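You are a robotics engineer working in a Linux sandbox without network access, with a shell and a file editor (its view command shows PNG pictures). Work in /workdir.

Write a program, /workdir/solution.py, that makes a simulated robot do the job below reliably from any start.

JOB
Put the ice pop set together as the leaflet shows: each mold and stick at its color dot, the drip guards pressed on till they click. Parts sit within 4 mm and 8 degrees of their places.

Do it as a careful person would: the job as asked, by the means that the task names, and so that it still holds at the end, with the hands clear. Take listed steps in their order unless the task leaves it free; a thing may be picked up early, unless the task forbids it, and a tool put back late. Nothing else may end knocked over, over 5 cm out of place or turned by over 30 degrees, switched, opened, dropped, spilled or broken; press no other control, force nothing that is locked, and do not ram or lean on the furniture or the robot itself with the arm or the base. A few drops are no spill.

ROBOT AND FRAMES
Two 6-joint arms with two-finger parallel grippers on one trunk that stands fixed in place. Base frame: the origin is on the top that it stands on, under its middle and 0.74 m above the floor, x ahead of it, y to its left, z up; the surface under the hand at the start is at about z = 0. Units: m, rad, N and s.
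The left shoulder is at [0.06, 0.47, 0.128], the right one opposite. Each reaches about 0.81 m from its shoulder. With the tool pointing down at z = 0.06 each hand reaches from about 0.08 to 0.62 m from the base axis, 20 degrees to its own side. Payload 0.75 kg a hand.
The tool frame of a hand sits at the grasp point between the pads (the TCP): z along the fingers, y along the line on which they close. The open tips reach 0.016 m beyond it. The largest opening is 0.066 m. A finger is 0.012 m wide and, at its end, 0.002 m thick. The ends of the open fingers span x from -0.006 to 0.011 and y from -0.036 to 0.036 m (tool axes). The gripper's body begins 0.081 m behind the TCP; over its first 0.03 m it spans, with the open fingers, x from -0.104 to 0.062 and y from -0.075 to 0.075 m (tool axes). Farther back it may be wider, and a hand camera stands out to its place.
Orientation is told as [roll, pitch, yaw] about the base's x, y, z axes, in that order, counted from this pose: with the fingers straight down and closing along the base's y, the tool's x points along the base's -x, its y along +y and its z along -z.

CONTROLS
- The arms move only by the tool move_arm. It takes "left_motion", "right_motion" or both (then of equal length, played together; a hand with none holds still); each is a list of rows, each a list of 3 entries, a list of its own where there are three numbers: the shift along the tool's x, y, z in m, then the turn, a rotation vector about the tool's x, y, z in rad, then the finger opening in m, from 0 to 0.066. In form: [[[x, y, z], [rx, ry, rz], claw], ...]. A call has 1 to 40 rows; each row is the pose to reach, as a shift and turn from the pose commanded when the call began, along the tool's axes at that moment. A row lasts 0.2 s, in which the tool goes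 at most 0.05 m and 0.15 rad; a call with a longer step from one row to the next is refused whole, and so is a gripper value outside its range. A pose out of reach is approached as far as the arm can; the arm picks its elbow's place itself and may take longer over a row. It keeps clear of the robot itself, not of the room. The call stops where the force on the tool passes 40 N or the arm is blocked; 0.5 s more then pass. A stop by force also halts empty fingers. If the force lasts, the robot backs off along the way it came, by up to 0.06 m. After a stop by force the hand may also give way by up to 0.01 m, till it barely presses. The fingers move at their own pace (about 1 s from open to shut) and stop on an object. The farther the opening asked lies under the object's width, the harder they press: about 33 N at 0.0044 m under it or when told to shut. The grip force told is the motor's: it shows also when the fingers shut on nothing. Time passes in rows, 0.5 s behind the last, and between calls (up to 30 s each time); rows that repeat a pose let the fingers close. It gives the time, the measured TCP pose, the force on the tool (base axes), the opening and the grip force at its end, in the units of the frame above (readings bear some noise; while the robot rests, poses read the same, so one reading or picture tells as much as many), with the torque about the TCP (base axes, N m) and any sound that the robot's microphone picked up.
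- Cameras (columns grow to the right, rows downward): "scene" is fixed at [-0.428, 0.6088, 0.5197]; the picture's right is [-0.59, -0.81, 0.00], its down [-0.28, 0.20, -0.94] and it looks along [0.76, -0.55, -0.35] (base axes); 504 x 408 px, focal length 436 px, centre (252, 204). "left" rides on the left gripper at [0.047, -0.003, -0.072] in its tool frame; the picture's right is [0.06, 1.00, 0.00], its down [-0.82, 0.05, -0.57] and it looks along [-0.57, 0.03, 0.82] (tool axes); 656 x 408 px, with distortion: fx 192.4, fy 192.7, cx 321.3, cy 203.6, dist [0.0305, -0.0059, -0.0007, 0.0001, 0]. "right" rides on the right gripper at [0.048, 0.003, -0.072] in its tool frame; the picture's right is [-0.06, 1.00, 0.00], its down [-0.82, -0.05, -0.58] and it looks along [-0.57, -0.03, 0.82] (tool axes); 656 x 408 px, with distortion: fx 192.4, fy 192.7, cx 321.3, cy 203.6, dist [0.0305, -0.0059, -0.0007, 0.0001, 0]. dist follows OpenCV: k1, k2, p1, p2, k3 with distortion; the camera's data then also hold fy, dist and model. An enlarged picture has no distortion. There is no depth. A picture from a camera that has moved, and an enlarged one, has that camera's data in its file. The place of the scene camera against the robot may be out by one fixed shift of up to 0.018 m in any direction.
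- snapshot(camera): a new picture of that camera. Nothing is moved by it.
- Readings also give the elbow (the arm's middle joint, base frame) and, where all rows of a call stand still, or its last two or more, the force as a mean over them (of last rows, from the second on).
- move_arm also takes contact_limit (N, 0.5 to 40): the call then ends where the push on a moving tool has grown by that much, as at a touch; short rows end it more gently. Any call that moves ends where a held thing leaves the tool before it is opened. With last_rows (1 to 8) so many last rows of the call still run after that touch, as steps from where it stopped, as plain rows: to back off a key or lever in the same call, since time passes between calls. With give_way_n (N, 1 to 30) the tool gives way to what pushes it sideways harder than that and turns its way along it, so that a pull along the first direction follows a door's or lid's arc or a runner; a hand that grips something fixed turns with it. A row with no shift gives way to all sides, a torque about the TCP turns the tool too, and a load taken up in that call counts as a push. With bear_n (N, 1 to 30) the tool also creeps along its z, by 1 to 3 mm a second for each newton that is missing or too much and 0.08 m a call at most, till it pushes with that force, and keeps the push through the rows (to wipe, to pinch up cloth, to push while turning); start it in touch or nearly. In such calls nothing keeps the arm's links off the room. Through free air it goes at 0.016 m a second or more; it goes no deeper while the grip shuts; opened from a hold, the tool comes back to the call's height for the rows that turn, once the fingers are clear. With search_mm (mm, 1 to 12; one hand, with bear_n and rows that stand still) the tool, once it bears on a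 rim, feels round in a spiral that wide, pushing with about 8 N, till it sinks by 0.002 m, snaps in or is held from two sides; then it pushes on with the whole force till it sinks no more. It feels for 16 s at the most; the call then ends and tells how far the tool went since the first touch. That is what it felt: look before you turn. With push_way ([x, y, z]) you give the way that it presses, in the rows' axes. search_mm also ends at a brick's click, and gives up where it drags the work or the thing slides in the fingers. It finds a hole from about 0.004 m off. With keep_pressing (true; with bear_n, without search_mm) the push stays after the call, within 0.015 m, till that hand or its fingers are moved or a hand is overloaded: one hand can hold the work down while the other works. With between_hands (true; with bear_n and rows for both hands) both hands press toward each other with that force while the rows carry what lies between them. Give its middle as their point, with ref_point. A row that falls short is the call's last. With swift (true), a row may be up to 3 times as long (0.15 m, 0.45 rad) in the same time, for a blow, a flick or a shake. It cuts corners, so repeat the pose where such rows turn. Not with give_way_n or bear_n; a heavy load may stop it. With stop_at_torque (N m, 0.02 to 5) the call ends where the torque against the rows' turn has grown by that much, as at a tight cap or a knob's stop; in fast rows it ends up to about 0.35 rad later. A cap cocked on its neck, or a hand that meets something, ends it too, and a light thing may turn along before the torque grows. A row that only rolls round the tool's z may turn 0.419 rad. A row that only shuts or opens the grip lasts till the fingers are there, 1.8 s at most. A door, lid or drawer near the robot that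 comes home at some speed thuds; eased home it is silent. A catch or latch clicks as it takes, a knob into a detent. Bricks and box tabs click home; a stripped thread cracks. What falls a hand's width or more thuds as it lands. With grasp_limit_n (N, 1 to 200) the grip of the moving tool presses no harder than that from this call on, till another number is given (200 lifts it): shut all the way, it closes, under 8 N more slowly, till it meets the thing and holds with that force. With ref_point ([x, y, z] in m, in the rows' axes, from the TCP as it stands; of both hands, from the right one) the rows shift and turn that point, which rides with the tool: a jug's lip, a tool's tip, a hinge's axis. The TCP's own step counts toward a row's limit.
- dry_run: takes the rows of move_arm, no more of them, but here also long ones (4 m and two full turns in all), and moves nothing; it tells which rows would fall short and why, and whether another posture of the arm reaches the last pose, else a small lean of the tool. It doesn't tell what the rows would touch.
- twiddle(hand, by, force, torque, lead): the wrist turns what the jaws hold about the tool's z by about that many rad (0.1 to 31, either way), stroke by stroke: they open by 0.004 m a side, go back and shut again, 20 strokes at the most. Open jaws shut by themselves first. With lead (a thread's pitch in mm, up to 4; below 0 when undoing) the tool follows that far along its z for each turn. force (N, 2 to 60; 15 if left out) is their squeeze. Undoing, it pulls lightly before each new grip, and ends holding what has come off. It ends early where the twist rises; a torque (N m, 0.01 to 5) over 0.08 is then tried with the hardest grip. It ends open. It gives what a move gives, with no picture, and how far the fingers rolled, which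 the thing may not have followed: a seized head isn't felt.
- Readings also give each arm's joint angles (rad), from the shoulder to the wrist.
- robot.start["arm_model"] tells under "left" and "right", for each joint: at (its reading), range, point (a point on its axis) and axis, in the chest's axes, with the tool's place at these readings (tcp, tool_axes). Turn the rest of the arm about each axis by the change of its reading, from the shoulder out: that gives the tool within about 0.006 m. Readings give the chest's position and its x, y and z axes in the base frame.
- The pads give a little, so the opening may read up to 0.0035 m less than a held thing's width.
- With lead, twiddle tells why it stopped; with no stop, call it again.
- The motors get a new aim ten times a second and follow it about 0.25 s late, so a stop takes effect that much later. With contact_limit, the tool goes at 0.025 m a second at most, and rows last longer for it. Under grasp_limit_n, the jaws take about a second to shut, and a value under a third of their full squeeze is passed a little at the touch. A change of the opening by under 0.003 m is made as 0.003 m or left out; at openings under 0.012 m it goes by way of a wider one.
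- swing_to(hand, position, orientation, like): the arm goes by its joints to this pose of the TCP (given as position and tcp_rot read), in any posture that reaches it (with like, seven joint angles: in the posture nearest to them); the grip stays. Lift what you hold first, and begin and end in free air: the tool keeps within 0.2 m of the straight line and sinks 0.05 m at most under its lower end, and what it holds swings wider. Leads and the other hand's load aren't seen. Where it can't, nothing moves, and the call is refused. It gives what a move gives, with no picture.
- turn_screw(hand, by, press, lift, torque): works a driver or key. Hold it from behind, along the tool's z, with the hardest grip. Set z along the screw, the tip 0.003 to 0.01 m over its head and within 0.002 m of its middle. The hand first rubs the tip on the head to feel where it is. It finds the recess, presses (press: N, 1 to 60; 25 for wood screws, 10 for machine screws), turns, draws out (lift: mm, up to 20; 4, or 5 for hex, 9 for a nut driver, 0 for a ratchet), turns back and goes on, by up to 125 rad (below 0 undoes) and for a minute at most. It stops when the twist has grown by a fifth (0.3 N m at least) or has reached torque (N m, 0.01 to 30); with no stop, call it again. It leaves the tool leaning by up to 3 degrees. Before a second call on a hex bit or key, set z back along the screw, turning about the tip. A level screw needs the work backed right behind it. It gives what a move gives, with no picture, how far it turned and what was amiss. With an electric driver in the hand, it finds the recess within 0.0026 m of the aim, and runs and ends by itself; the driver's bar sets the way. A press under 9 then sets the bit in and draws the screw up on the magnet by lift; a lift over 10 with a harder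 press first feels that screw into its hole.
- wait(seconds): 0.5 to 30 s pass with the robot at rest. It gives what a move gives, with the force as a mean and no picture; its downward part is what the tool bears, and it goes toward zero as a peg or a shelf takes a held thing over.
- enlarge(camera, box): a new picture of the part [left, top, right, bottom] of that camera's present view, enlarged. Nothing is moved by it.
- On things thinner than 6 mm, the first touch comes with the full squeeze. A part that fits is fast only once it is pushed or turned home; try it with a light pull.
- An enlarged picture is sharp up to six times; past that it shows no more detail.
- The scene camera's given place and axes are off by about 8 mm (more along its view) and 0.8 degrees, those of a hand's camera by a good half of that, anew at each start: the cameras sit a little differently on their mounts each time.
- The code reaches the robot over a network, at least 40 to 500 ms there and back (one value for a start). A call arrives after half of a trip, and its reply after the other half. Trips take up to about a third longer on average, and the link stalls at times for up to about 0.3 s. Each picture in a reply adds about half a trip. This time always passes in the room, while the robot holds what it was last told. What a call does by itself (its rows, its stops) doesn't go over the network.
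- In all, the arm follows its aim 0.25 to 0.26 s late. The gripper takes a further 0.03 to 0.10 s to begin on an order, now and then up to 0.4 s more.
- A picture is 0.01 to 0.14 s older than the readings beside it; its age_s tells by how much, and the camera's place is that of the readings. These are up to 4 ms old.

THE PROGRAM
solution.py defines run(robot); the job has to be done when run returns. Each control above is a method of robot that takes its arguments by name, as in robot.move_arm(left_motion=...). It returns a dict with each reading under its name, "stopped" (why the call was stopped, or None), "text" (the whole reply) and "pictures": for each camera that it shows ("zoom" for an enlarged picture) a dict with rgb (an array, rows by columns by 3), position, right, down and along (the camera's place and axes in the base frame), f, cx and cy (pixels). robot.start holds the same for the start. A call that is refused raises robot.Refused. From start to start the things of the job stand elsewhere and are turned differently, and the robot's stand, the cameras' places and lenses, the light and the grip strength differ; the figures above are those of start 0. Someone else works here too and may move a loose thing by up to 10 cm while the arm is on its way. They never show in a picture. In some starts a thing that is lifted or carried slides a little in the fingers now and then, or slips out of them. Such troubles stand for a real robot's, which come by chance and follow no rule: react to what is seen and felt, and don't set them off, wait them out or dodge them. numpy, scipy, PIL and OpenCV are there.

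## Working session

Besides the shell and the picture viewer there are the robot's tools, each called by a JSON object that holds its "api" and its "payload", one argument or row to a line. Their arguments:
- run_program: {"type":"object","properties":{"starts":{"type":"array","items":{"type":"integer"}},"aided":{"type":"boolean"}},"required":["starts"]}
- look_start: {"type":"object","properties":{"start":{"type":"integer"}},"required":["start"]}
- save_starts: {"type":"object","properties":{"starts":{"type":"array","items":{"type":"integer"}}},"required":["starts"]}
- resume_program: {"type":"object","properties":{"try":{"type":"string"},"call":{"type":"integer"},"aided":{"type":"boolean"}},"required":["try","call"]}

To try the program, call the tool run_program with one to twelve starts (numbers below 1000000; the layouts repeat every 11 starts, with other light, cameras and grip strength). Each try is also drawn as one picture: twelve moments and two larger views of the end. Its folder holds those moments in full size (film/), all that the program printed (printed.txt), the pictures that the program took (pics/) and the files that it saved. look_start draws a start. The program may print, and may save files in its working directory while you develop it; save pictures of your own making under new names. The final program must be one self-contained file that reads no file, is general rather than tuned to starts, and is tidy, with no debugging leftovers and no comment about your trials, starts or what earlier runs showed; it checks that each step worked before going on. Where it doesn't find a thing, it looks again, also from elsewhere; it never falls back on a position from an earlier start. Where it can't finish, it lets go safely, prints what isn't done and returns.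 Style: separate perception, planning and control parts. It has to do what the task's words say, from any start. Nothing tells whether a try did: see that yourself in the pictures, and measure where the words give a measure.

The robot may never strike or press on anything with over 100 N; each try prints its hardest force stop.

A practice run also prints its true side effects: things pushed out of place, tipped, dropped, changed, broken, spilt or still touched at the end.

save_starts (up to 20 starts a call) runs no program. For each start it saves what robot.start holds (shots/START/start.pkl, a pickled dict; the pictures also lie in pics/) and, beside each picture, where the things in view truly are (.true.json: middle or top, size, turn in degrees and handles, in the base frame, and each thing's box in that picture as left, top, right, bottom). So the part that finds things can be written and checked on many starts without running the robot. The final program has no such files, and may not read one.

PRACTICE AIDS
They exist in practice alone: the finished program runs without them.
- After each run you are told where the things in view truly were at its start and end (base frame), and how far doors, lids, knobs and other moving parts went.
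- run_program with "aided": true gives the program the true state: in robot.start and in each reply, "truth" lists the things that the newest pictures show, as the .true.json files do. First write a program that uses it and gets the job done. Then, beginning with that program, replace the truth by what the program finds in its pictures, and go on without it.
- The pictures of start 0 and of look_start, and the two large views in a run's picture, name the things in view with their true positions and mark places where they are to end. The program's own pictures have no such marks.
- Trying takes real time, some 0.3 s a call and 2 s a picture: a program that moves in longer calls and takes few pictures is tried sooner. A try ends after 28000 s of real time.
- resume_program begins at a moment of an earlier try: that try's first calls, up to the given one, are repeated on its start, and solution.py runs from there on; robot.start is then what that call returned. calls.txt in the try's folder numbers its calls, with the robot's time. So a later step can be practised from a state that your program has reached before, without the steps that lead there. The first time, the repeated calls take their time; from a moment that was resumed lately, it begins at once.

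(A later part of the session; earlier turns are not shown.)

```bash
cd /workdir; cat src/a_geometry.py src/b_robot.py src/c_parts.py
```

```text
"""Puts the ice pop set together: molds into the stand, drip guards pressed on, sticks through the guards.

The file runs from the general to the particular: geometry, models, perception, planning, control, and the job.
Poses are 4 x 4 matrices in the base frame; most functions take stacks of them as well.
"""
import itertools
from dataclasses import dataclass, replace

import cv2
import numpy as np
from scipy import ndimage
from scipy.spatial import ConvexHull
from scipy.spatial.transform import Rotation

# ---------------------------------------------------------------------------------------------------------------------
# Geometry
# ---------------------------------------------------------------------------------------------------------------------

X, Y, Z = 0, 1, 2
MM = 0.001
DEG = np.pi / 180


def make_pose(rotation, position):
    rotation, position = np.asarray(rotation, float), np.asarray(position, float)
    pose = np.zeros(np.broadcast_shapes(rotation.shape[:-2], position.shape[:-1]) + (4, 4))
    pose[..., :3, :3], pose[..., :3, 3], pose[..., 3, 3] = rotation, position, 1
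    return pose


def shift(x=0.0, y=0.0, z=0.0):
    return make_pose(np.eye(3), np.stack(np.broadcast_arrays(x, y, z), -1))


def turn(axis, angle):
    i, j = (axis + 1) % 3, (axis + 2) % 3
    pose = np.zeros(np.shape(angle) + (4, 4))
    pose[..., axis, axis] = pose[..., 3, 3] = 1
    pose[..., i, i] = pose[..., j, j] = np.cos(angle)
    pose[..., j, i], pose[..., i, j] = np.sin(angle), -np.sin(angle)
    return pose


def invert(pose):
    back = np.swapaxes(pose[..., :3, :3], -1, -2)
    return make_pose(back, -(back @ pose[..., :3, 3:])[..., 0])


def place_points(pose, points):
    return points @ np.swapaxes(pose[..., :3, :3], -1, -2) + pose[..., None, :3, 3]


def from_twist(twist):
    """The pose of a shift (first three numbers) and a rotation vector (last three)."""
    twist = np.asarray(twist, float)
    rotation = Rotation.from_rotvec(twist[..., 3:].reshape(-1, 3)).as_matrix()
    return make_pose(rotation.reshape(twist.shape[:-1] + (3, 3)), twist[..., :3])


def to_twist(pose):
    vector = Rotation.from_matrix(pose[..., :3, :3].reshape(-1, 3, 3)).as_rotvec()
    return np.concatenate([pose[..., :3, 3], vector.reshape(pose.shape[:-2] + (3,))], -1)


def blend(start, end, shares):
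    """Poses on the straight way from one pose to another."""
    twist = to_twist(invert(start) @ end)
    return start[..., None, :, :] @ from_twist(np.asarray(shares)[:, None] * twist[..., None, :])


def length(vectors):
    return np.linalg.norm(vectors, axis=-1)


def unit(vectors):
    return vectors / (length(vectors)[..., None] + 1e-12)


def apart(first, second):
    """Distance and angle between two poses."""
    twist = to_twist(invert(first) @ second)
    return length(twist[..., :3]), length(twist[..., 3:])


def heading_of(pose):
    return np.arctan2(pose[..., Y, X], pose[..., X, X])


def levelled(pose, height):
    return shift(pose[X, 3], pose[Y, 3], height) @ turn(Z, heading_of(pose))


def combinations(*axes):
    """Flat arrays that run through every combination of the given values."""
    return [values.ravel() for values in np.meshgrid(*axes, indexing="ij")]


def rounded_outline(half_x, half_y, radius, z, facets=4):
    """Corners of a rounded rectangle, counterclockwise."""
    corners = []
    for quarter, (sx, sy) in enumerate([(1, 1), (-1, 1), (-1, -1), (1, -1)]):
        for angle in (quarter + np.linspace(0, 1, facets + 1)) * np.pi / 2:
            corners.append([sx * (half_x - radius) + radius * np.cos(angle),
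                            sy * (half_y - radius) + radius * np.sin(angle), z])
    return np.array(corners)


@dataclass
class Block:
    """An obstacle: a box whose edges along its z are rounded."""
    pose: np.ndarray
    half: tuple
    radius: float = 0.0

    def distance(self, points):
        beyond = np.abs((points - self.pose[:3, 3]) @ self.pose[:3, :3]) - self.half
        x, y, z = beyond[:, X] + self.radius, beyond[:, Y] + self.radius, beyond[:, Z]
        side = np.hypot(np.maximum(x, 0), np.maximum(y, 0)) + np.minimum(np.maximum(x, y), 0) - self.radius
        return np.hypot(np.maximum(side, 0), np.maximum(z, 0)) + np.minimum(np.maximum(side, z), 0)

    @staticmethod
    def rod(start, end, radius):
        start, end = np.asarray(start, float), np.asarray(end, float)
        rotation = Rotation.align_vectors([end - start], [[0, 0, 1]])[0].as_matrix()
        return Block(make_pose(rotation, (start + end) / 2), (radius, radius, length(end - start) / 2), radius)
# ---------------------------------------------------------------------------------------------------------------------
# Models: the robot
# ---------------------------------------------------------------------------------------------------------------------

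SIDES = ("left", "right")
SHOULDER = {"left": np.array([0.06, 0.47, 0.128]), "right": np.array([0.06, -0.47, 0.128])}
JOINT_SIGNS = {"left": np.array([-1, 1, 1, -1, 1, -1]), "right": np.ones(6)}
JOINT_AXES = (Z, Y, Y, X, Y, X)
JOINT_LOW = np.array([-2.9, -1.72, 0.45, -1.9, 0.3, -2.97])
JOINT_HIGH = np.array([2.9, 1.17, 2.9, 1.9, 2.14, 2.97])
UPPER_ARM, FOREARM, HAND = (0.06, 0.0, 0.3), 0.3, 0.2
POINTING_DOWN = turn(Y, np.pi)
WIDEST = 0.066

# Cross sections of a finger from its tip back: z, least and greatest x, inner and outer face beyond the jaw's line.
FINGER_SECTIONS = MM * np.array([(16, -3, 10, 0, 2), (0, -9, 15, 1.5, 10), (-20, -17, 21, 4, 21),
                                 (-45, -27, 29, 7, 30), (-75, -19, 20, 8, 30)])
# The rest of the hand as boxes (x from, to, y from, to, z from, to): rail, camera, motor, bracket, wrist.
HAND_BOXES = MM * np.array([(-22, 22, -77, 77, -99, -76), (25, 62, -16, 16, -95, -70), (-40, 28, -30, 30, -135, -95),
                            (-118, -40, -26, 26, -138, -95), (-32, 32, -38, 38, -222, -135)])
FIXED_BLOCKS = [Block.rod((0, 0, 0), (0, 0, 0.046), 0.049), Block.rod((0, 0, 0), (0, 0, 0.1), 0.041),
                Block.rod((0, 0, 0.09), (-0.26, 0, 0.8), 0.024)]
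for _x, _y, _z in SHOULDER.values():
    FIXED_BLOCKS += [Block.rod((_x, _y, 0), (_x, _y, height), radius) for height, radius in ((0.012, 0.108), (0.08, 0.074), (0.17, 0.062))]
    FIXED_BLOCKS += [Block(shift(_x - 0.14, _y, 0.03), (0.07, 0.06, 0.03))]
# The robot itself keeps its hands, as if they were wide open, this far from its feet.
KEEP_OUT = [Block.rod((x, y, -0.1), (x, y, 0.09), 0.112) for x, y, _ in SHOULDER.values()] + FIXED_BLOCKS[:3]


def link_poses(side, joints):
    """The poses of the six joints and, last, of the tool."""
    joints = np.asarray(joints, float) - [0, 0, np.pi / 2, 0, 0, 0]
    steps = [shift(*SHOULDER[side]), np.eye(4), shift(*UPPER_ARM), shift(FOREARM), np.eye(4), np.eye(4)]
    poses = [np.eye(4)]
    for index, (step, axis) in enumerate(zip(steps, JOINT_AXES)):
        poses.append(poses[-1] @ step @ turn(axis, joints[..., index]))
    return poses[1:] + [poses[-1] @ shift(HAND) @ turn(Y, np.pi / 2)]


def tool_pose(side, joints):
    return link_poses(side, joints)[-1]


def solve_joints(side, pose):
    """The elbow-up joint angles for a tool pose; not a number where it is out of reach."""
    wrist = pose[..., :3, 3] - HAND * pose[..., :3, Z] - SHOULDER[side]
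    upper, reach = length(UPPER_ARM), length(wrist)
    with np.errstate(invalid="ignore"):
        at_shoulder = np.arccos((upper ** 2 + reach ** 2 - FOREARM ** 2) / (2 * upper * reach))
        at_elbow = np.arccos((upper ** 2 + FOREARM ** 2 - reach ** 2) / (2 * upper * FOREARM))
    waist = np.arctan2(wrist[..., Y], wrist[..., X])
    upper_rise = np.arctan2(wrist[..., Z], length(wrist[..., :2])) + at_shoulder
    forearm_dip = np.pi - at_elbow - upper_rise
    shoulder = np.arctan2(UPPER_ARM[Z], UPPER_ARM[X]) - upper_rise
    rest = invert(turn(Z, waist) @ turn(Y, forearm_dip)) @ pose @ turn(Y, -np.pi / 2)
    return np.stack([waist, shoulder, forearm_dip + np.pi / 2 - shoulder, np.arctan2(rest[..., 1, 0], -rest[..., 2, 0]),
                     np.arccos(np.clip(rest[..., 0, 0], -1, 1)), np.arctan2(rest[..., 0, 1], rest[..., 0, 2])], -1)


def joint_room(joints):
    """How far the joints are from a limit, or from putting the wrist over the waist; below zero where out of reach."""
    shoulder, elbow = joints[..., 1], joints[..., 2]
    ahead = UPPER_ARM[X] * np.cos(shoulder) + UPPER_ARM[Z] * np.sin(shoulder) + FOREARM * np.sin(shoulder + elbow)
    return np.nan_to_num(np.minimum(np.minimum(joints - JOINT_LOW, JOINT_HIGH - joints).min(-1), 5 * ahead - 0.3), nan=-1.0)


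def jacobian(side, joints, point=None):
    """Shift of a point on the tool and turn of the tool (rows) for a turn of each joint (columns)."""
    *poses, tool = link_poses(side, joints)
    point = tool[..., :3, 3] if point is None else point
    return np.stack([np.concatenate([np.cross(pose[..., :3, axis], point - pose[..., :3, 3]), pose[..., :3, axis]], -1)
                     for pose, axis in zip(poses, JOINT_AXES)], -1)


def gravity_load(side, joints):
    """Roughly the torque of the arm's weight on each joint."""
    poses = link_poses(side, joints)
    masses = [(1, 0.8, (0.04, 0, 0.2)), (2, 0.73, (0.19, 0, 0)), (4, 0.11, (0.046, 0, 0)), (5, 0.5, (0.11, 0, 0.01))]
    load = np.zeros(np.shape(joints))
    for link, mass, centre in masses:
        point = place_points(poses[link], np.array([centre]))[..., 0, :]
        load[..., :link + 1] -= 9.81 * mass * jacobian(side, joints, point)[..., Z, :link + 1]
    return load


def finger_corners(opening, sign, sections=FINGER_SECTIONS):
    return np.array([(x, sign * (opening / 2 + y), z) for z, *rest in sections for x in rest[:2] for y in rest[2:]])


def box_surface(box, spacing):
    axes = [np.linspace(low, high, int(np.ceil((high - low) / spacing)) + 1) for low, high in np.reshape(box, (3, 2))]
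    points = np.stack(combinations(*axes), -1)
    return points[np.isclose(points[..., None], np.reshape(box, (3, 2))).any((1, 2))]


def hand_spheres(opening):
    """Spheres (x, y, z, radius) that cover the hand with the margin that it needs."""
    spheres = []
    for z in MM * np.array([16, 12, 7, 0, -8, -17, -27, -38, -50, -62, -74]):
        low, high, inner, outer = [np.interp(-z, -FINGER_SECTIONS[:, 0], column) for column in FINGER_SECTIONS.T[1:]]
        spheres += [(x, sign * (opening / 2 + y), z, 1.2 * MM + 0.04 * (0.016 - z)) for sign in (-1, 1)
                    for x in np.linspace(low, high, 3 if z > -0.01 else 4) for y in (inner, outer)]
    spheres += [(*point, 7 * MM) for point in BODY_POINTS]
    return np.array(spheres)


BODY_POINTS = np.vstack([box_surface(box, spacing) for box, spacing in zip(HAND_BOXES, (0.023, 0.02, 0.04, 0.027, 0.045))])
# ---------------------------------------------------------------------------------------------------------------------
# Models: the parts. Each has its origin in its middle, z up as it finally stands, x across its thin side.
# ---------------------------------------------------------------------------------------------------------------------

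CONTOUR, CREASE, MARK = 0, 1, 2


def loft(*outlines):
    """The corners of a convex piece from outlines given in millimetres."""
    return MM * np.vstack([rounded_outline(*outline) for outline in outlines])


def edge_samples(start, end, first, second, kind, spacing):
    """Rows of point, direction, the normals of the faces on either side, kind and length, along one edge."""
    count = max(1, round(length(end - start) / spacing))
    return [[*(start + (index + 0.5) / count * (end - start)), *unit(end - start), *first, *second, kind,
             length(end - start) / count] for index in range(count)]


class Shape:
    """A part as convex pieces, with flat outlines (marks) on top or below, some seen through a rim (window)."""

    def __init__(self, name, pieces, marks=(), window=None, spacing=2.5 * MM, marks_only=False):
        self.name, self.window = name, window
        self.corners, self.planes, self.main_planes, rows = np.vstack(pieces), [], [], []
        self.half = np.abs(self.corners).max(0)
        self.pieces = pieces
        for corners in pieces:
            hull = ConvexHull(corners)
            self.planes.append(np.unique(hull.equations.round(7), axis=0))
            normals = np.vstack([np.eye(3), -np.eye(3)])
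            if np.ptp(corners[:, Z]) > 0.08:
                normals = hull.equations[np.argmax(normals @ hull.equations[:, :3].T, 1), :3]
            self.main_planes.append(np.float32(np.column_stack([normals, -(normals @ corners.T).max(1)])))
            for facet, corner in itertools.product(range(len(hull.simplices)), range(3)):
                other = hull.neighbors[facet, corner]
                first, second = hull.equations[facet, :3], hull.equations[other, :3]
                if other > facet and first @ second < 0.99999 and not marks_only:
                    start, end = corners[np.delete(hull.simplices[facet], corner)]
                    rows += edge_samples(start, end, first, second, CREASE if first @ second < 0.3 else CONTOUR, spacing)
        for corners in marks:
            facing = (0, 0, np.sign(corners[0, Z]))
            for start, end in zip(corners, np.roll(corners, -1, 0)):
                if length(end - start) > 1e-6:
                    rows += edge_samples(start, end, facing, facing, MARK, spacing)
        rows = np.array(rows)
        self.points, self.directions, self.first, self.second = np.split(rows[:, :12], 4, 1)
        self.kinds, self.lengths = rows[:, 12], rows[:, 13]
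        self.filling = self.samples(48)
        self.boxes = [np.column_stack([corners.min(0), corners.max(0)]) for corners in pieces]

    def samples(self, count, margin=1.0 * MM):
        """Points that fill the part, evenly up to its corners."""
        points = np.random.default_rng(0).uniform(-1, 1, (6000, 3)) * self.half
        points = points[np.any([(points @ planes[:, :3].T + planes[:, 3]).max(1) < -margin for planes in self.planes], 0)]
        chosen, gaps = [], length(points)
        for _ in range(count):
            chosen.append(points[np.argmax(gaps)])
            gaps = np.minimum(gaps if len(chosen) > 1 else np.inf, length(points - chosen[-1]))
        return np.array(chosen)

    def resting(self, rotation):
        """The pose with this rotation in which the part touches the table."""
        return shift(z=-place_points(rotation, self.corners)[..., Z].min(-1)) @ rotation

    def hides(self, eye, points):
        """Which points (in the part's frame) lie behind the part as seen from the eye."""
        hidden = np.zeros(len(points), bool)
        for planes in self.planes:
            at_eye, at_points = planes[:, :3] @ eye + planes[:, 3] + 2e-4, points @ planes[:, :3].T + planes[:, 3] + 2e-4
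            with np.errstate(divide="ignore", invalid="ignore"):
                crossing = at_eye / (at_eye - at_points)
            enters = np.where(at_eye > 0, np.where(at_points < 0, crossing, 2), 0).max(1)
            leaves = np.where((at_eye <= 0) & (at_points > 0), crossing, 1).min(1)
            hidden |= enters < leaves
        return hidden

    def met_by(self, eyes, rays):
        """For each eye and its row of rays (in the part's frame): which meet the part, taken with sharp corners."""
        met = False
        for planes in self.main_planes:
            slopes = np.float32(rays) @ planes[:, :3].T + np.float32(1e-9)
            crossing = -np.float32(eyes @ planes[:, :3].T + planes[:, 3])[:, None] / slopes
            met = met | (np.where(slopes < 0, crossing, 0).max(-1) < np.where(slopes > 0, crossing, np.inf).min(-1))
        return met

    def edges_seen(self, eye):
        """The indices of the edge samples that show from the eye, and which of them lie on the outline."""
        rays = unit(eye - self.points)
        first, second = (self.first * rays).sum(1), (self.second * rays).sum(1)
        mark = self.kinds == MARK
        outline = ~mark & (first * second < 0)
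        seen = outline | ((self.kinds == CREASE) & (first > 0.15) & (second > 0.15))
        seen[seen] = ~self.hides(eye, self.points[seen])
        through = first > 0.15
        if self.window is not None:
            depth = (self.half[Z] - np.abs(self.points[:, Z])) / np.maximum(first, 0.15)
            through &= (depth < 1e-4) | (np.abs(self.points + rays * depth[:, None])[:, :2] < self.window).all(1)
        indices = np.flatnonzero(seen | (mark & through))
        return indices, outline[indices]


SLOT_PITCH, SLOT_Y, DOT_Y = 0.062, 0.008, -0.034
SLOT_X = (np.arange(4) - 1.5) * SLOT_PITCH
DOTS = [loft((7.8, 7.8, 7.8, 9.3)) + (x, DOT_Y, 0) for x in SLOT_X]
STAND = Shape("stand", [loft((130, 50, 9.5, -9), (130, 50, 9.5, 9))],
              [loft((130, 50, 9.5, 9))] + [loft((12, 23, 4.5, 9)) + (x, SLOT_Y, 0) for x in SLOT_X] + DOTS,
              spacing=5 * MM, marks_only=True)
MOLD = Shape("mold", [loft((9.7, 21.4, 2.5, -44.3), (14, 25, 5.3, 44.5))], [loft((12, 23, 3.5, 44.5))])
GUARD = Shape("drip guard", [loft((18, 29, 5.8, -1.5), (18, 29, 5.8, 9)), loft((10.7, 21.9, 2.4, -9), (10.7, 21.9, 2.4, -1))],
              [loft((15.6, 26.6, 4.4, 9)), loft((15.4, 26.5, 4.4, 1.6)), loft((2.7, 7.2, 0.5, 1.2)), loft((2.7, 7.2, 0.5, -9))],
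              window=(15.6 * MM, 26.6 * MM))
STICK = Shape("stick", [(loft((21.8, 10.8, 3.5, -5), (21.8, 10.8, 3.5, 5)) + (34.1 * MM, 0, 0))[:, ::-1],
                        MM * np.array([(x, y * side, z) for x in (-1.5, 1.5) for side in (-1, 1)
                                       for y, z in ((3, -56), (5.7, -48), (5.7, 13))])])

STICK.lengths[STICK.points[:, Z] < 0.1 * MM - STICK.half[Z]] *= 4  # its short tip tells the most about its lean

# The ways in which each part can lie: a turn about one of its axes, in degrees.
RESTS = {STAND: [(X, 0)],
         MOLD: [(X, 0), (X, 180)] + [(axis, angle) for axis in (X, Y) for angle in (70, 88, 106)],
         GUARD: [(X, 0), (X, 180)] + [(axis, angle) for axis in (X, Y) for angle in (25, 55, 90, 155)],
         STICK: [(X, 0), (X, 90), (Y, 70), (Y, 90), (Y, 110)]}
BOARD_TOP = 0.008
MOLD_BOARD_HALF, STICK_BOARD_HALF = np.array([0.085, 0.105]), np.array([0.1, 0.12])
MOLD_HOLDERS = [shift(x, y, 0.012) for x in (-0.042, 0.042) for y in (-0.052, 0.052)]
MOLD_HOLDER_HALF, STICK_HOLDER_HALF = (0.02, 0.031, 0.012), (0.014, 0.014, 0.022)


@dataclass
class Step:
    """How one kind of part goes onto what comes before it (its base), and how it is handled."""
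    base: Shape
    seat: float  # height of its middle over that of its base
    depth: float  # how far it sinks into its base
    leeway: tuple  # how far off its foot may be, across and along, and still go in
    lift: float  # how far it has to rise to come free of a holder
    grips: tuple  # heights at which it can be gripped, the best first
    asides: tuple  # how far off its axis it can be gripped, as a share of the way to its edge
    leans: tuple  # how far the hand may lean against it, in degrees; above zero it points to the camera's side
    setbacks: tuple  # how far the pads may stay short of its middle
    wide_cost: float  # drawback of a grip across its wide side
    lookout: tuple  # how far aside of and above its entry it is held to see the base
    drops: tuple  # how far over its seat it may be let go
    rests: tuple  # the ways in which it may be put down for a new grip


ANY_LEAN = (0, 180) + tuple(sign * lean for lean in (15, 30, 42, 52, 65, 90, 135) for sign in (-1, 1))
STEPS = {MOLD: Step(STAND, seat=0.0395, depth=0.014, leeway=(0.002, 0.0018), lift=0.04, grips=(0.028, 0.01), asides=(0,), leans=ANY_LEAN,
                    setbacks=(0, 0.004, 0.008), wide_cost=0.3, lookout=(0.02, 0.035), drops=(0,),
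                    rests=((X, 0), (Y, 87.2), (X, 87.7))),
         GUARD: Step(MOLD, seat=0.0475, depth=0.007, leeway=(0.0014, 0.0014), lift=0.03, grips=(0.004,), asides=(0, -0.45, 0.45), leans=ANY_LEAN,
                     setbacks=(0, 0.003, 0.006, 0.0085, 0.011), wide_cost=1.0, lookout=(0.03, 0.035), drops=(0,),
                     rests=((X, 0), (Y, 90), (X, 90))),
         STICK: Step(GUARD, seat=-0.011, depth=0.068, leeway=(0.001, 0.0025), lift=0.05, grips=(0.038,), asides=(0,), leans=(12, 20, 30, -53, -58),
                     setbacks=(0, 0.004, 0.008, 0.011), wide_cost=0.8, lookout=(0.0, 0.022), drops=(0, 0.02, 0.035),
                     rests=((X, 90), (Y, 90)))}
TRAY_FLOOR = 1.4 * MM


def seat_on_base(shape, slot):
    return shift(*((SLOT_X[slot], SLOT_Y) if shape is MOLD else (0, 0)), STEPS[shape].seat)


@dataclass(eq=False)
class Part:
    shape: Shape
    colour: int
    pose: np.ndarray
    slot: int = None  # at which slot it is seated

    @property
    def fixed(self):
        return self.shape is STAND or self.slot is not None

    def blocks(self):
        return [Block(self.pose @ shift(*box.mean(1)), np.ptp(box, axis=1) / 2, 1.5 * MM) for box in self.shape.boxes]

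    def spheres(self):
        """Spheres (x, y, z, radius) that cover the part."""
        points = place_points(self.pose, np.vstack([box_surface(box, 0.015) for box in self.shape.boxes]))
        return np.column_stack([points, np.full(len(points), 2 * MM)])
```

```bash
cd /workdir; cat src/d_perception.py
```

```text
# ---------------------------------------------------------------------------------------------------------------------
# Perception
# ---------------------------------------------------------------------------------------------------------------------

NEAR_BOX, WIDE_BOX = (130, 0, 526, 246), (60, 0, 596, 333)
UNSEEN, DARK, OTHER, TABLE, WOOD, WHITE, RED, ORANGE, GREEN, BLUE = range(10)
UNDECIDED = 0.58
VIEW_PLAY = 0.5 * MM
TINTS = {RED: (1.3, -0.05), ORANGE: (0.55, -0.85), GREEN: (-0.55, -0.7), BLUE: (-0.55, 0.45)}
COLOUR_NAMES = {RED: "red", ORANGE: "orange", GREEN: "green", BLUE: "blue"}


def tints(rgb):
    """For each pixel the logarithms of red over green and of blue over green, and of the brightest of the three."""
    logs = np.log(cv2.GaussianBlur(rgb, (0, 0), 1).astype(np.float32) + 8)
    return logs[..., ::2] - logs[..., 1:2], logs.max(-1)


class Palette:
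    """The tint of the table in one camera, as its views show it, and that of white things, which follows from it."""
    USUAL_TABLE = (-0.085, -0.075)
    BETWEEN_ARMS = np.stack(combinations(np.arange(-0.05, 0.45, 0.005), np.arange(-0.5, 0.5, 0.005), [0.0]), -1)

    def __init__(self, views=()):
        samples = [[self.USUAL_TABLE] * 20]
        for view in views:
            row, column, shown = view.locate(self.BETWEEN_ARMS)
            samples.append(tints(view.rgb)[0][row[shown], column[shown]])
        red, blue = np.vstack(samples).T
        greenish, steps = (red + blue < -0.06) & (np.abs(red - blue) < 0.25), np.arange(-0.5, 0.5, 0.01)
        counts = cv2.GaussianBlur(np.histogram2d(red[greenish], blue[greenish], bins=steps)[0], (0, 0), 2.5)
        self.table = steps[list(np.unravel_index(counts.argmax(), counts.shape))] + 0.005
        self.white = (self.table[0] - self.table[1] + 0.03) * np.array([0.5, -0.5])

    def labels(self, rgb):
        tint, light = tints(rgb)
        red, blue = np.moveaxis(tint - np.float32(self.white), -1, 0)
        smooth = cv2.blur(tint, (3, 3))
        # Lamps and shadows shift a tint between warm and cool, but hardly between green and magenta.
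        metric = np.array([[1 / 0.2, 1 / 0.07], [-1 / 0.2, 1 / 0.07]], np.float32)
        from_table, from_white = [length((smooth - np.float32(centre)) @ metric) for centre in (self.table, self.white)]
        reddest_wood = 0.57 - 0.31 * np.exp(np.minimum(light - 5.55, 0) / 0.45)
        rules = {DARK: light < np.log(np.where(red > 0.3, 50, 36)), RED: (red > 0.35) & (blue > 0.1 - 0.68 * red),
                 GREEN: (red < -0.2) & (blue < -0.3), BLUE: (red < 0.05) & (blue > np.maximum(0.18, red + 0.43)),
                 ORANGE: (red > reddest_wood) & (blue < -0.4 * red), WOOD: (red > 0.06) & (blue < -0.22) & (red - blue > 0.34),
                 TABLE: (from_table < from_white) & (from_table < 2.6), WHITE: from_white < 2.4}
        return np.select(list(rules.values()), list(rules), OTHER).astype(np.uint8)


def camera_pose(picture):
    axes = Rotation.from_matrix(np.column_stack([picture["right"], picture["down"], picture["along"]]))
    return make_pose(axes.as_matrix(), picture["position"])


class View:
    """An enlarged, hence undistorted, picture of a hand's camera."""

    def __init__(self, picture, calibration, joints, opening):
        self.rgb, self.calibration, self.joints, self.opening = picture["rgb"], calibration, joints, opening
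        self.focal, self.centre = picture["f"], np.array([picture["cx"], picture["cy"]]) - 0.5
        self.update()

    def update(self, finger_margin=1.5 * MM):
        """Takes the camera's place, and where the fingers hide the scene, from the present calibration."""
        self.camera = self.calibration.camera(self.joints)
        self.labels = self.calibration.palette.labels(self.rgb)
        self.free = np.ones(self.rgb.shape[:2], np.uint8)
        rail = box_surface(HAND_BOXES[0], 1.0)
        for corners in (finger_corners(self.opening, -1), finger_corners(self.opening, 1), rail):
            seen = place_points(invert(self.calibration.eye), corners)
            seen = (seen[:, None] + finger_margin * np.array([(1, 1, 0), (1, -1, 0), (-1, 1, 0), (-1, -1, 0)])).reshape(-1, 3)
            cv2.fillConvexPoly(self.free, cv2.convexHull(self.pixels(seen).round().astype(np.int32)), 0)
        self.free[:3], self.free[-3:], self.free[:, :3], self.free[:, -3:] = 0, 0, 0, 0

    def pixels(self, seen):
        """Where points in the camera's frame fall in the picture."""
        return self.focal * seen[..., :2] / np.maximum(seen[..., 2:], 0.004) + self.centre

    def locate(self, points):
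        """Row and column of points of the base frame, and whether the picture shows that place."""
        back = invert(self.camera)
        x, y, z = (back[:3, :3] @ points.reshape(-1, 3).T + back[:3, 3:]).astype(np.float32).reshape(3, *points.shape[:-1])
        scale = np.float32(self.focal) / np.maximum(z, 0.004)
        row = np.clip(y * scale + np.float32(self.centre[Y] + 0.5), 0, self.free.shape[0] - 1).astype(np.int32)
        column = np.clip(x * scale + np.float32(self.centre[X] + 0.5), 0, self.free.shape[1] - 1).astype(np.int32)
        return row, column, (self.free[row, column] > 0) & (z > 0.02)

    def profiles(self, pixels, normals, offsets):
        """The picture's colours across edges, smoothed along them."""
        along = normals[:, None, ::-1] * (1, -1)
        across = pixels[:, None] + offsets[..., None] * normals[:, None]
        return sum(cv2.remap(self.rgb, (across + step * along).astype(np.float32), None, cv2.INTER_LINEAR,
                             borderMode=cv2.BORDER_REPLICATE).astype(np.float32) for step in (-1.5, -0.5, 0.5, 1.5)) / 4


@dataclass
class Fit:
    pose: np.ndarray
    quality: float = 0.0  # the share of the expected edges that were found; middling where few are expected
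    support: float = 0.0  # their number
    information: np.ndarray = None  # how firmly they fix the pose
    filled: float = 0.0  # how well the part's colour fills it
    agreement: float = 0.0  # that, less how far the colour runs on round it
    covered: float = 0.0  # how much of the patch of that colour it covers


@dataclass
class Edges:
    """Expected edges: how they move (pixels) with the pose and with the view, and the strength at offsets across each."""
    motion: np.ndarray
    offsets: np.ndarray
    strength: np.ndarray
    weights: np.ndarray
    scale: np.ndarray


def hidden(eye, points, parts):
    """Which of the points lie behind one of the parts."""
    behind = np.zeros(len(points), bool)
    for part in parts:
        back = invert(part.pose)
        behind |= part.shape.hides(place_points(back, eye[None])[0], place_points(back, points))
    return behind


def in_holder(shape, pose):
    return shape is STICK and pose[Z, Z] > 0.9 and pose[Z, 3] < 0.075


def measure_edges(view, shape, pose, frame, reach, hiders):
    to_camera = invert(view.camera) @ pose
    indices, outline = shape.edges_seen(invert(to_camera)[:3, 3])
    points = place_points(pose, shape.points[indices])
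    shown = view.locate(points)[2] & ((points[:, Z] > 2 * STICK_HOLDER_HALF[Z] + 0.004) | (not in_holder(shape, pose)))
    shown[shown] = ~hidden(view.camera[:3, 3], points[shown], hiders)
    if shown.sum() < 4:
        return None
    indices, outline, points = indices[shown], outline[shown], points[shown]
    seen = place_points(to_camera, shape.points[indices])
    pixels, scale = view.pixels(seen), view.focal / seen[:, Z]
    along = (view.pixels(seen + 1e-4 * shape.directions[indices] @ to_camera[:3, :3].T) - pixels) / 1e-4
    normals = unit(along)[:, ::-1] * (1, -1)
    offsets = np.linspace(-1, 1, 41) * np.maximum(reach * scale, 4.0)[:, None]
    half_step = np.maximum(0.8, 0.5 * (offsets[:, 1:2] - offsets[:, :1]))
    change = np.log((view.profiles(pixels, normals, offsets + half_step) + 20)
                    / (view.profiles(pixels, normals, offsets - half_step) + 20))
    light = change.mean(-1)
    strength = np.hypot(light, 1.5 * length(change - light[..., None]))
    push = np.column_stack([normals, -(normals * seen[:, :2]).sum(1) / seen[:, Z]]) * scale[:, None]
    push = push @ (invert(view.camera) @ frame)[:3, :3]
    motion = np.hstack([push, np.cross(place_points(invert(frame), points), push), normals * scale[:, None]])
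    weights = shape.lengths[indices] * length(along) / scale / (2.5 * MM)
    return Edges(motion, offsets, strength, weights * np.where(outline | (shape.kinds[indices] == MARK), 1, 0.3), scale)


def edge_peaks(edges):
    """Places and merits (0 to 1) of the strength's peaks across each edge."""
    before, at, after = edges.strength[:, :-2], edges.strength[:, 1:-1], edges.strength[:, 2:]
    step = edges.offsets[:, 1:2] - edges.offsets[:, :1]
    places = edges.offsets[:, 1:-1] + step * np.clip(0.5 * (before - after) / np.minimum(before - 2 * at + after, -1e-6), -1, 1)
    merits = np.clip((at - 0.025) / 0.1, 0, 1) * (at / (at.max(1, keepdims=True) + 1e-6)) ** 0.3
    return places, merits * ((at > before) & (at >= after))


def search_twist(edges, spread, random):
    """Samples its way to the twist that lays the most edges on peaks; for starts too rough to refine."""
    merits = np.pad(edge_peaks(edges)[1], ((0, 0), (1, 1)))
    motion = edges.motion[:, :6] / (edges.offsets[:, 1:2] - edges.offsets[:, :1])
    mean, covariance, rows = np.zeros(6), np.diag(np.square(spread)), np.arange(len(motion))
    for width in (5, 3.5, 2.5, 1.8, 1.3, 1):
        nearness = np.exp(-0.5 * ((np.arange(41)[:, None] - np.arange(41)) / width) ** 2)
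        reward = np.pad((merits[:, :, None] * nearness).max(1), ((0, 0), (1, 1)), constant_values=0.1)
        samples = random.multivariate_normal(mean, covariance, 400, method="eigh")
        columns = np.clip(samples @ motion.T + 21.5, 0, 42).astype(int)
        scores = reward[rows, columns] @ edges.weights / edges.weights.sum() - 0.004 * np.square(samples / spread).sum(1)
        best = samples[np.argsort(-scores)[:30]]
        mean, covariance = best.mean(0), 1.3 * np.cov(best.T) + 0.1 * covariance
    return mean


def fit_edges(shape, pose, views, spread, frame, reach, hiders):
    """Lays a shape on the edges in the views. It may shift and turn by about `spread` along the axes of `frame`.

    Several views need not agree exactly: each may also shift a little in its own plane.
    """
    frame = shift(*pose[:3, 3]) if frame is None else frame
    spread = np.r_[spread, np.full(2 * len(views), VIEW_PLAY if len(views) > 1 else 1e-6)]
    start, state, random = invert(frame) @ pose, np.zeros(len(spread)), np.random.default_rng(0)
    reaches = [reach * 0.5 ** step for step in range(6) if reach * 0.5 ** step > 2 * MM] + [2 * MM, 1 * MM]
    for stage, reach in enumerate(reaches):
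        moved, found = frame @ from_twist(state[:6]), []
        for index, (view, play) in enumerate(zip(views, state[6:].reshape(-1, 2))):
            edges = measure_edges(view, shape, shift(*view.camera[:3, :2] @ play) @ moved @ start,
                                  make_pose(frame[:3, :3], moved[:3, 3]), reach, hiders)
            if edges is not None:
                edges.motion = np.hstack([edges.motion[:, :6], np.kron(np.eye(len(views))[index], edges.motion[:, 6:])])
                found.append(vars(edges).values())
        if not found:
            return Fit(pose, UNDECIDED)
        edges, before = Edges(*map(np.concatenate, zip(*found))), state
        if stage == 0 and reach > 3 * MM:
            state = np.r_[search_twist(edges, spread[:6], random), state[6:]]
        places, merits = edge_peaks(edges)
        finest = np.hypot(0.45, 0.15 * MM * edges.scale)
        for share in (0.2, 0.14, 0.1, 0.1, 0, 0, 0) if stage == len(reaches) - 1 else (0.2, 0.15, 0.1, 0.1):
            width = np.maximum(share * reach * edges.scale, finest)
            misses = places - (edges.motion @ (state - before))[:, None]
            likely = merits * np.exp(-0.5 * (misses / width[:, None]) ** 2)
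            trust = edges.weights / (likely.sum(1) + 0.1) / width ** 2
            information = 0.25 * (edges.motion.T * trust * likely.sum(1)) @ edges.motion
            pull = 0.25 * edges.motion.T @ (trust * (likely * misses).sum(1)) - state / spread ** 2
            state = state + np.linalg.solve(information + np.diag(spread ** -2.0), pull)
    hits = np.minimum(3 * merits, 1) * np.exp(-0.5 * (misses / (1.5 * finest[:, None])) ** 4)
    support = hits.max(1) @ edges.weights
    return Fit(frame @ from_twist(state[:6]) @ start, (support + 6 * UNDECIDED) / (edges.weights.sum() + 6), support,
               information[:6, :6])


def labels_at(view, labels, points):
    row, column, shown = view.locate(points)
    return labels[row, column] * shown


def covered_by(view, pose, pieces):
    """The pixels that convex pieces in this pose cover."""
    covered = np.zeros_like(view.labels)
    for corners in pieces:
        seen = place_points(invert(view.camera) @ pose, corners)
        if seen[:, Z].min() > 0.01:
            outline = cv2.convexHull(view.pixels(seen).round().astype(np.int32))
            cv2.fillConvexPoly(covered, outline, 1)
            cv2.polylines(covered, [outline], True, 1, 3)
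    return covered > 0


def unexplained(view, known, colour=None):
    """The view's labels without what the known parts cover; the given colour stays where they have another."""
    labels = view.labels.copy()
    for part in known:
        labels[covered_by(view, part.pose, part.shape.pieces) & ((labels != colour) | (part.colour == colour))] = UNSEEN
        if part.shape is STAND:
            labels[covered_by(view, part.pose, DOTS)] = UNSEEN
    return labels


class Finder:
    """Looks for a part of one shape and colour: first where the colour agrees in all views, then by its edges."""

    def __init__(self, shape, colour, views, known=()):
        self.shape, self.colour, self.views, self.known = shape, colour, views, known
        self.labels = [unexplained(view, known, colour) for view in views]
        self.around = rounded_outline(shape.half[X] + 0.012, shape.half[Y] + 0.012, 0.012, 0, 2)
        self.weights = np.array([0, 0.1, 0.7, 1, 1, 1] + [0.5] * 4, np.float32)
        self.weights[colour] = 1
        self.patches = []

    def share(self, points, doubt=0.3, hope=0.0):
        """The share of each row of points that has the colour, over all views and a fraction of one that is assumed."""
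        count = np.full(points.shape[:-2], points.shape[-2])
        hits, total = hope * count, (hope + doubt) * count
        for view, labels in zip(self.views, self.labels):
            found = labels_at(view, labels, points)
            hits, total = hits + (found == self.colour).sum(-1), total + self.weights[found].sum(-1)
        return hits / total

    def agreement(self, poses, count=None):
        """How well the colour fills the part in these poses and ends round it."""
        halo = 0.7 if self.colour == WHITE else 0.2
        return self.share(place_points(poses, self.shape.filling[:count])) - halo * self.share(place_points(poses, self.around))

    def sample_patches(self, spot):
        """Samples, in each view, the rays of the patch of the colour that lies most nearly on a spot."""
        steps = np.linspace(-1, 1, 81) * (length(self.shape.half) + 0.012)
        plane = np.stack(np.meshgrid(steps, steps, [0.0]), -1)[:, :, 0]
        off_centre, random, self.patches = length(plane) / steps[-1], np.random.default_rng(0), []
        for view, labels in zip(self.views, self.labels):
            eye = view.camera[:3, 3]
            points = spot + plane @ Rotation.align_vectors([spot - eye], [[0, 0, 1]])[0].as_matrix().T
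            coloured = (labels_at(view, labels, points) == self.colour) & (off_centre < 1)
            patches, count = ndimage.label(coloured)
            if count:
                sizes = np.bincount(patches.ravel(), np.exp(-4 * off_centre.ravel() ** 2))[1:]
                chosen = points[np.isin(patches, 1 + np.flatnonzero(sizes > 0.3 * sizes.max()))]
                self.patches.append((eye, random.permutation(chosen)[:120] - eye))

    def coverage(self, poses, count=None):
        """The share of the patches that the part covers in these poses."""
        back = invert(poses.reshape(-1, 4, 4))
        met = [self.shape.met_by(place_points(back, eye[None])[:, 0], rays[:count] @ np.swapaxes(back[:, :3, :3], 1, 2))
               for eye, rays in self.patches]
        return (np.hstack(met).mean(1) if met else np.zeros(len(back))).reshape(poses.shape[:-2])

    def clashes(self, poses):
        """Whether the part, in these poses, takes up room that a known part has."""
        points = place_points(poses, self.shape.filling[:16])
        inside = np.zeros(points.shape[:-1], bool)
        for part in self.known:
            near = length(poses[..., :3, 3] - part.pose[:3, 3]) < length(part.shape.half)
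            if self.shape is not STICK or part.shape is STICK:
                for block in part.blocks():
                    inside[near] |= block.distance(points[near].reshape(-1, 3)).reshape(-1, 16) < 0
        return inside.mean(-1) > 0.55

    def guesses(self, supports, count, yaw_step):
        """Poses at rest on these points that agree with the colour, the best first."""
        random, poses = np.random.default_rng(0), []
        for axis, angle in RESTS[self.shape]:
            rest = self.shape.resting(turn(axis, angle * DEG))
            middle = place_points(rest, self.shape.filling).mean(0)
            centres = supports + (0, 0, middle[Z])
            centres = random.permutation(centres[self.share(centres[:, None]) > 0.4])[:count * 8 // len(RESTS[self.shape])]
            yaws = np.arange(0, 360 if angle % 180 or self.shape is STAND else 180, yaw_step) * DEG
            poses.append((shift(*centres.T)[:, None] @ turn(Z, yaws) @ shift(*-middle) @ rest).reshape(-1, 4, 4))
        poses = np.concatenate(poses)
        scores = self.agreement(poses, 16)
        scores[scores > 0.35] *= ~self.clashes(poses[scores > 0.35])
        order = np.argsort(-scores)
        return poses[order[scores[order] > 0.35]]

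    def spots(self, supports):
        """The places where such a part may lie, the likeliest first."""
        centres, spots = self.guesses(supports, 200, 30)[:, :3, 3], []
        while len(centres):
            spots.append(centres[0])
            centres = centres[length(centres[:, :2] - centres[0, :2]) > 0.7 * length(self.shape.half[:2]) + 0.015]
        return spots

    def polish(self, pose):
        """Samples its way to the nearby pose that agrees best with the colour."""
        spread = np.array([0.005, 0.005, 0.003, 0.1, 0.1, 0.15]) * (1, 1, *[self.shape is not STAND] * 3, 1) + 1e-6
        random, mean, width, frame = np.random.default_rng(0), np.zeros(6), spread, shift(*pose[:3, 3])
        for _ in range(5):
            twists = random.normal(mean, width, (120, 6))
            poses = frame @ from_twist(twists) @ invert(frame) @ pose
            sunk = np.maximum(-place_points(poses, self.shape.filling)[..., Z].min(1), 0)
            scores = self.agreement(poses) + self.coverage(poses) - 0.003 * np.square(twists / spread).sum(1) - 10 * sunk
            best = twists[np.argsort(-scores)[:15]]
            mean, width = best.mean(0), 0.8 * best.std(0) + 0.3 * width
        return frame @ from_twist(mean) @ invert(frame) @ pose

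    def fit(self, pose, spread=(0.004, 0.004, 0.004, 0.1, 0.1, 0.1), frame=None, reach=5 * MM):
        """Lays the part on its edges near a pose."""
        fit = fit_edges(self.shape, pose, self.views, spread, frame, reach, self.known)
        fit.filled, fit.agreement = self.share(place_points(fit.pose, self.shape.filling), 0.01, 0.03), self.agreement(fit.pose)
        fit.covered = float(self.coverage(fit.pose))
        return fit

    def best_fit(self, pose, spread, frame=None):
        """The better of a fit that stays near a pose and one that looks farther."""
        return max((self.fit(pose, spread, frame, reach) for reach in (2 * MM, 5 * MM)), key=lambda fit: fit.quality)

    def identify(self, supports, spot):
        """The best fit, in whatever way of lying, near a spot."""
        self.sample_patches(spot)
        near = length(supports[:, :2] - spot[:2]) < 0.02 + 0.2 * length(self.shape.half)
        poses, fits = self.guesses(supports[near], 150, 15)[:6000], [Fit(shift(*spot))]
        poses = poses[np.argsort(-self.agreement(poses, 16) - self.coverage(poses, 30))]
        while len(poses) and len(fits) < (5 if self.shape is STAND else 20):
            fits.append(self.fit(self.polish(poses[0])))
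            alike = np.einsum("ji,nji->ni", poses[0, :3, :3], poses[:, :3, :3])
            poses = poses[(alike[:, Z] < 0.93) | ((alike[:, X] if self.shape is STAND else np.abs(alike[:, X])) < 0.9)]
        random = np.random.default_rng(0)
        middle, heights = shift(*self.shape.pieces[0].mean(0)), np.unique(supports[near, Z].round(3))

        def merit(fit):
            afloat = np.abs(place_points(fit.pose, self.shape.corners)[:, Z].min() - heights).min(initial=1)
            return (fit.quality + 0.5 * (fit.agreement + fit.covered) + 0.1 * np.log(fit.support + 1)
                    - np.clip(30 * afloat - 0.08, 0, 0.2))

        for attempt in range(24 if len(fits) > 1 and self.shape is not STAND else 0):
            fits.sort(key=merit, reverse=True)
            over = middle @ turn(Y, np.pi * (attempt % 4 == 0)) @ invert(middle)
            fits.append(self.fit(fits[attempt % 3].pose @ over @ from_twist(random.normal(0, [0.002] * 3 + [0.12] * 3))))
        return max(fits, key=merit)


def sight_stand(view, guess):
    """The stand in a view whose camera may be some centimetres and degrees from where it is thought to be."""
    finder = Finder(STAND, WHITE, [view])
    fits = [finder.fit(guess @ turn(Z, flip), [0.008] * 3 + [0.04] * 3, view.camera, reach)
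            for flip in (0, np.pi) for reach in (0.03, 0.015, 0.006)]
    return finder.fit(max(fits, key=lambda fit: fit.quality).pose, [0.01] * 3 + [0.1] * 3, reach=2 * MM)


def seek_stand(view, supports):
    """The stand anywhere on these points, in one view."""
    finder = Finder(STAND, WHITE, [view])
    fits = [sight_stand(view, finder.identify(supports, spot).pose) for spot in finder.spots(supports)[:2]]
    return max(fits, key=lambda fit: fit.quality, default=Fit(None))


def refit(part, view, known):
    """A part that should be within some millimetres of its pose."""
    spread = (0.003, 0.003, 0.0005, 0.004, 0.004, 0.03) if part.fixed else (0.003, 0.003, 0.002, 0.04, 0.04, 0.05)
    return Finder(part.shape, part.colour, [view], known).best_fit(part.pose, spread)


def follow_blade(view, stick, pads):
    """A held stick's pose, turned about its handle till it ends where its colour is seen to end; else None."""
    to_camera, flat = invert(view.camera), np.abs(pads[:3, Y] @ stick.pose[:3, :3]) < 0.7
    handle = place_points(stick.pose, STICK.pieces[0] * flat)
    rows, runs = view.pixels(place_points(to_camera, handle))[:, Y], []
    for way in (-1, 1):
        pivot = make_pose(pads[:3, :3], handle[np.argmax(way * rows)])
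        poses = pivot @ turn(Y, -way * np.arange(-45, 45, 0.15) * DEG) @ invert(pivot) @ stick.pose
        corners = view.pixels(place_points(to_camera @ poses, STICK.pieces[1] * flat))
        ends = corners[np.arange(len(poses)), np.argmax(way * corners[..., Y], 1)]
        clear = (way * ends[:, Y] > max(way * rows) + 4) & (ends[:, Y] > 0) & (ends[:, Y] < len(view.rgb))
        if clear.sum() > 20:
            logs = np.log(view.profiles(ends[clear], np.array([[1.0, 0.0]]), np.zeros((1, 1)))[:, 0] + 8)
            tint, usual = logs[:, ::2] - logs[:, 1:2] - view.calibration.palette.white, np.array(TINTS[stick.colour])
            ended = ndimage.maximum_filter1d(tint @ usual / (usual @ usual), 7, origin=-3) < 0.25
            runs.append((np.argmax(ended), poses[clear][np.argmax(ended)]))
    run, pose = max(runs, key=lambda run: run[0], default=(0, None))
    return pose if run > 8 else None


def fit_in_hand(view, part, pads, known):
    """A held part, which can only have slid and turned between the pads."""
    finder = Finder(part.shape, part.colour, [view], known)
    spread = (0.003, 0.0007, 0.003, 0.015, 0.1, 0.015)
    if part.shape is STICK:
        return fit_stick_in_hand(finder, part, pads)
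    near = finder.best_fit(part.pose, spread, pads)
    if near.quality > 0.75:
        return near
    x, z, angle = combinations(np.linspace(-0.012, 0.012, 7), np.linspace(-0.012, 0.016, 8), np.linspace(-0.8, 0.8, 13))
    poses = pads @ shift(x, 0, z) @ turn(Y, angle) @ invert(pads) @ part.pose
    best = np.argsort(-finder.share(place_points(poses, part.shape.filling)))
    far = max((finder.fit(pose, spread, pads) for pose in poses[best[:100:5]]), key=lambda fit: fit.quality + fit.filled)
    return far if far.quality + far.filled > near.quality + near.filled + 0.12 else near


def fit_stick_in_hand(finder, stick, pads):
    """A held stick shows its lean only by where its blade ends; where that is hidden, it is taken not to have turned."""
    view, eye = finder.views[0], finder.views[0].camera[:3, 3]
    if hidden(eye, place_points(stick.pose, STICK.pieces[1][:1]), finder.known)[0]:
        return finder.best_fit(stick.pose, (0.002, 0.0007, 0.002, 0.015, 0.002, 0.015), pads)
    fit = finder.fit(stick.pose, (1e-4, 0.0007, 1e-4, 0.015, 0.001, 0.015), pads, 2 * MM)
    for _ in range(2):
        pose = follow_blade(view, replace(stick, pose=fit.pose), pads)
        if pose is None:
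            return Fit(stick.pose)
        tip = (pose @ shift(z=-STICK.half[Z]))[:3, 3]
        x, _, z = (tip - eye) @ pads[:3, :3]
        along_ray = make_pose(pads[:3, :3], tip) @ turn(Y, np.arctan2(x, z))
        fit = finder.best_fit(pose, (0.0003, 0.0007, 0.003, 0.015, 0.03, 0.015), along_ray)
    return fit
```

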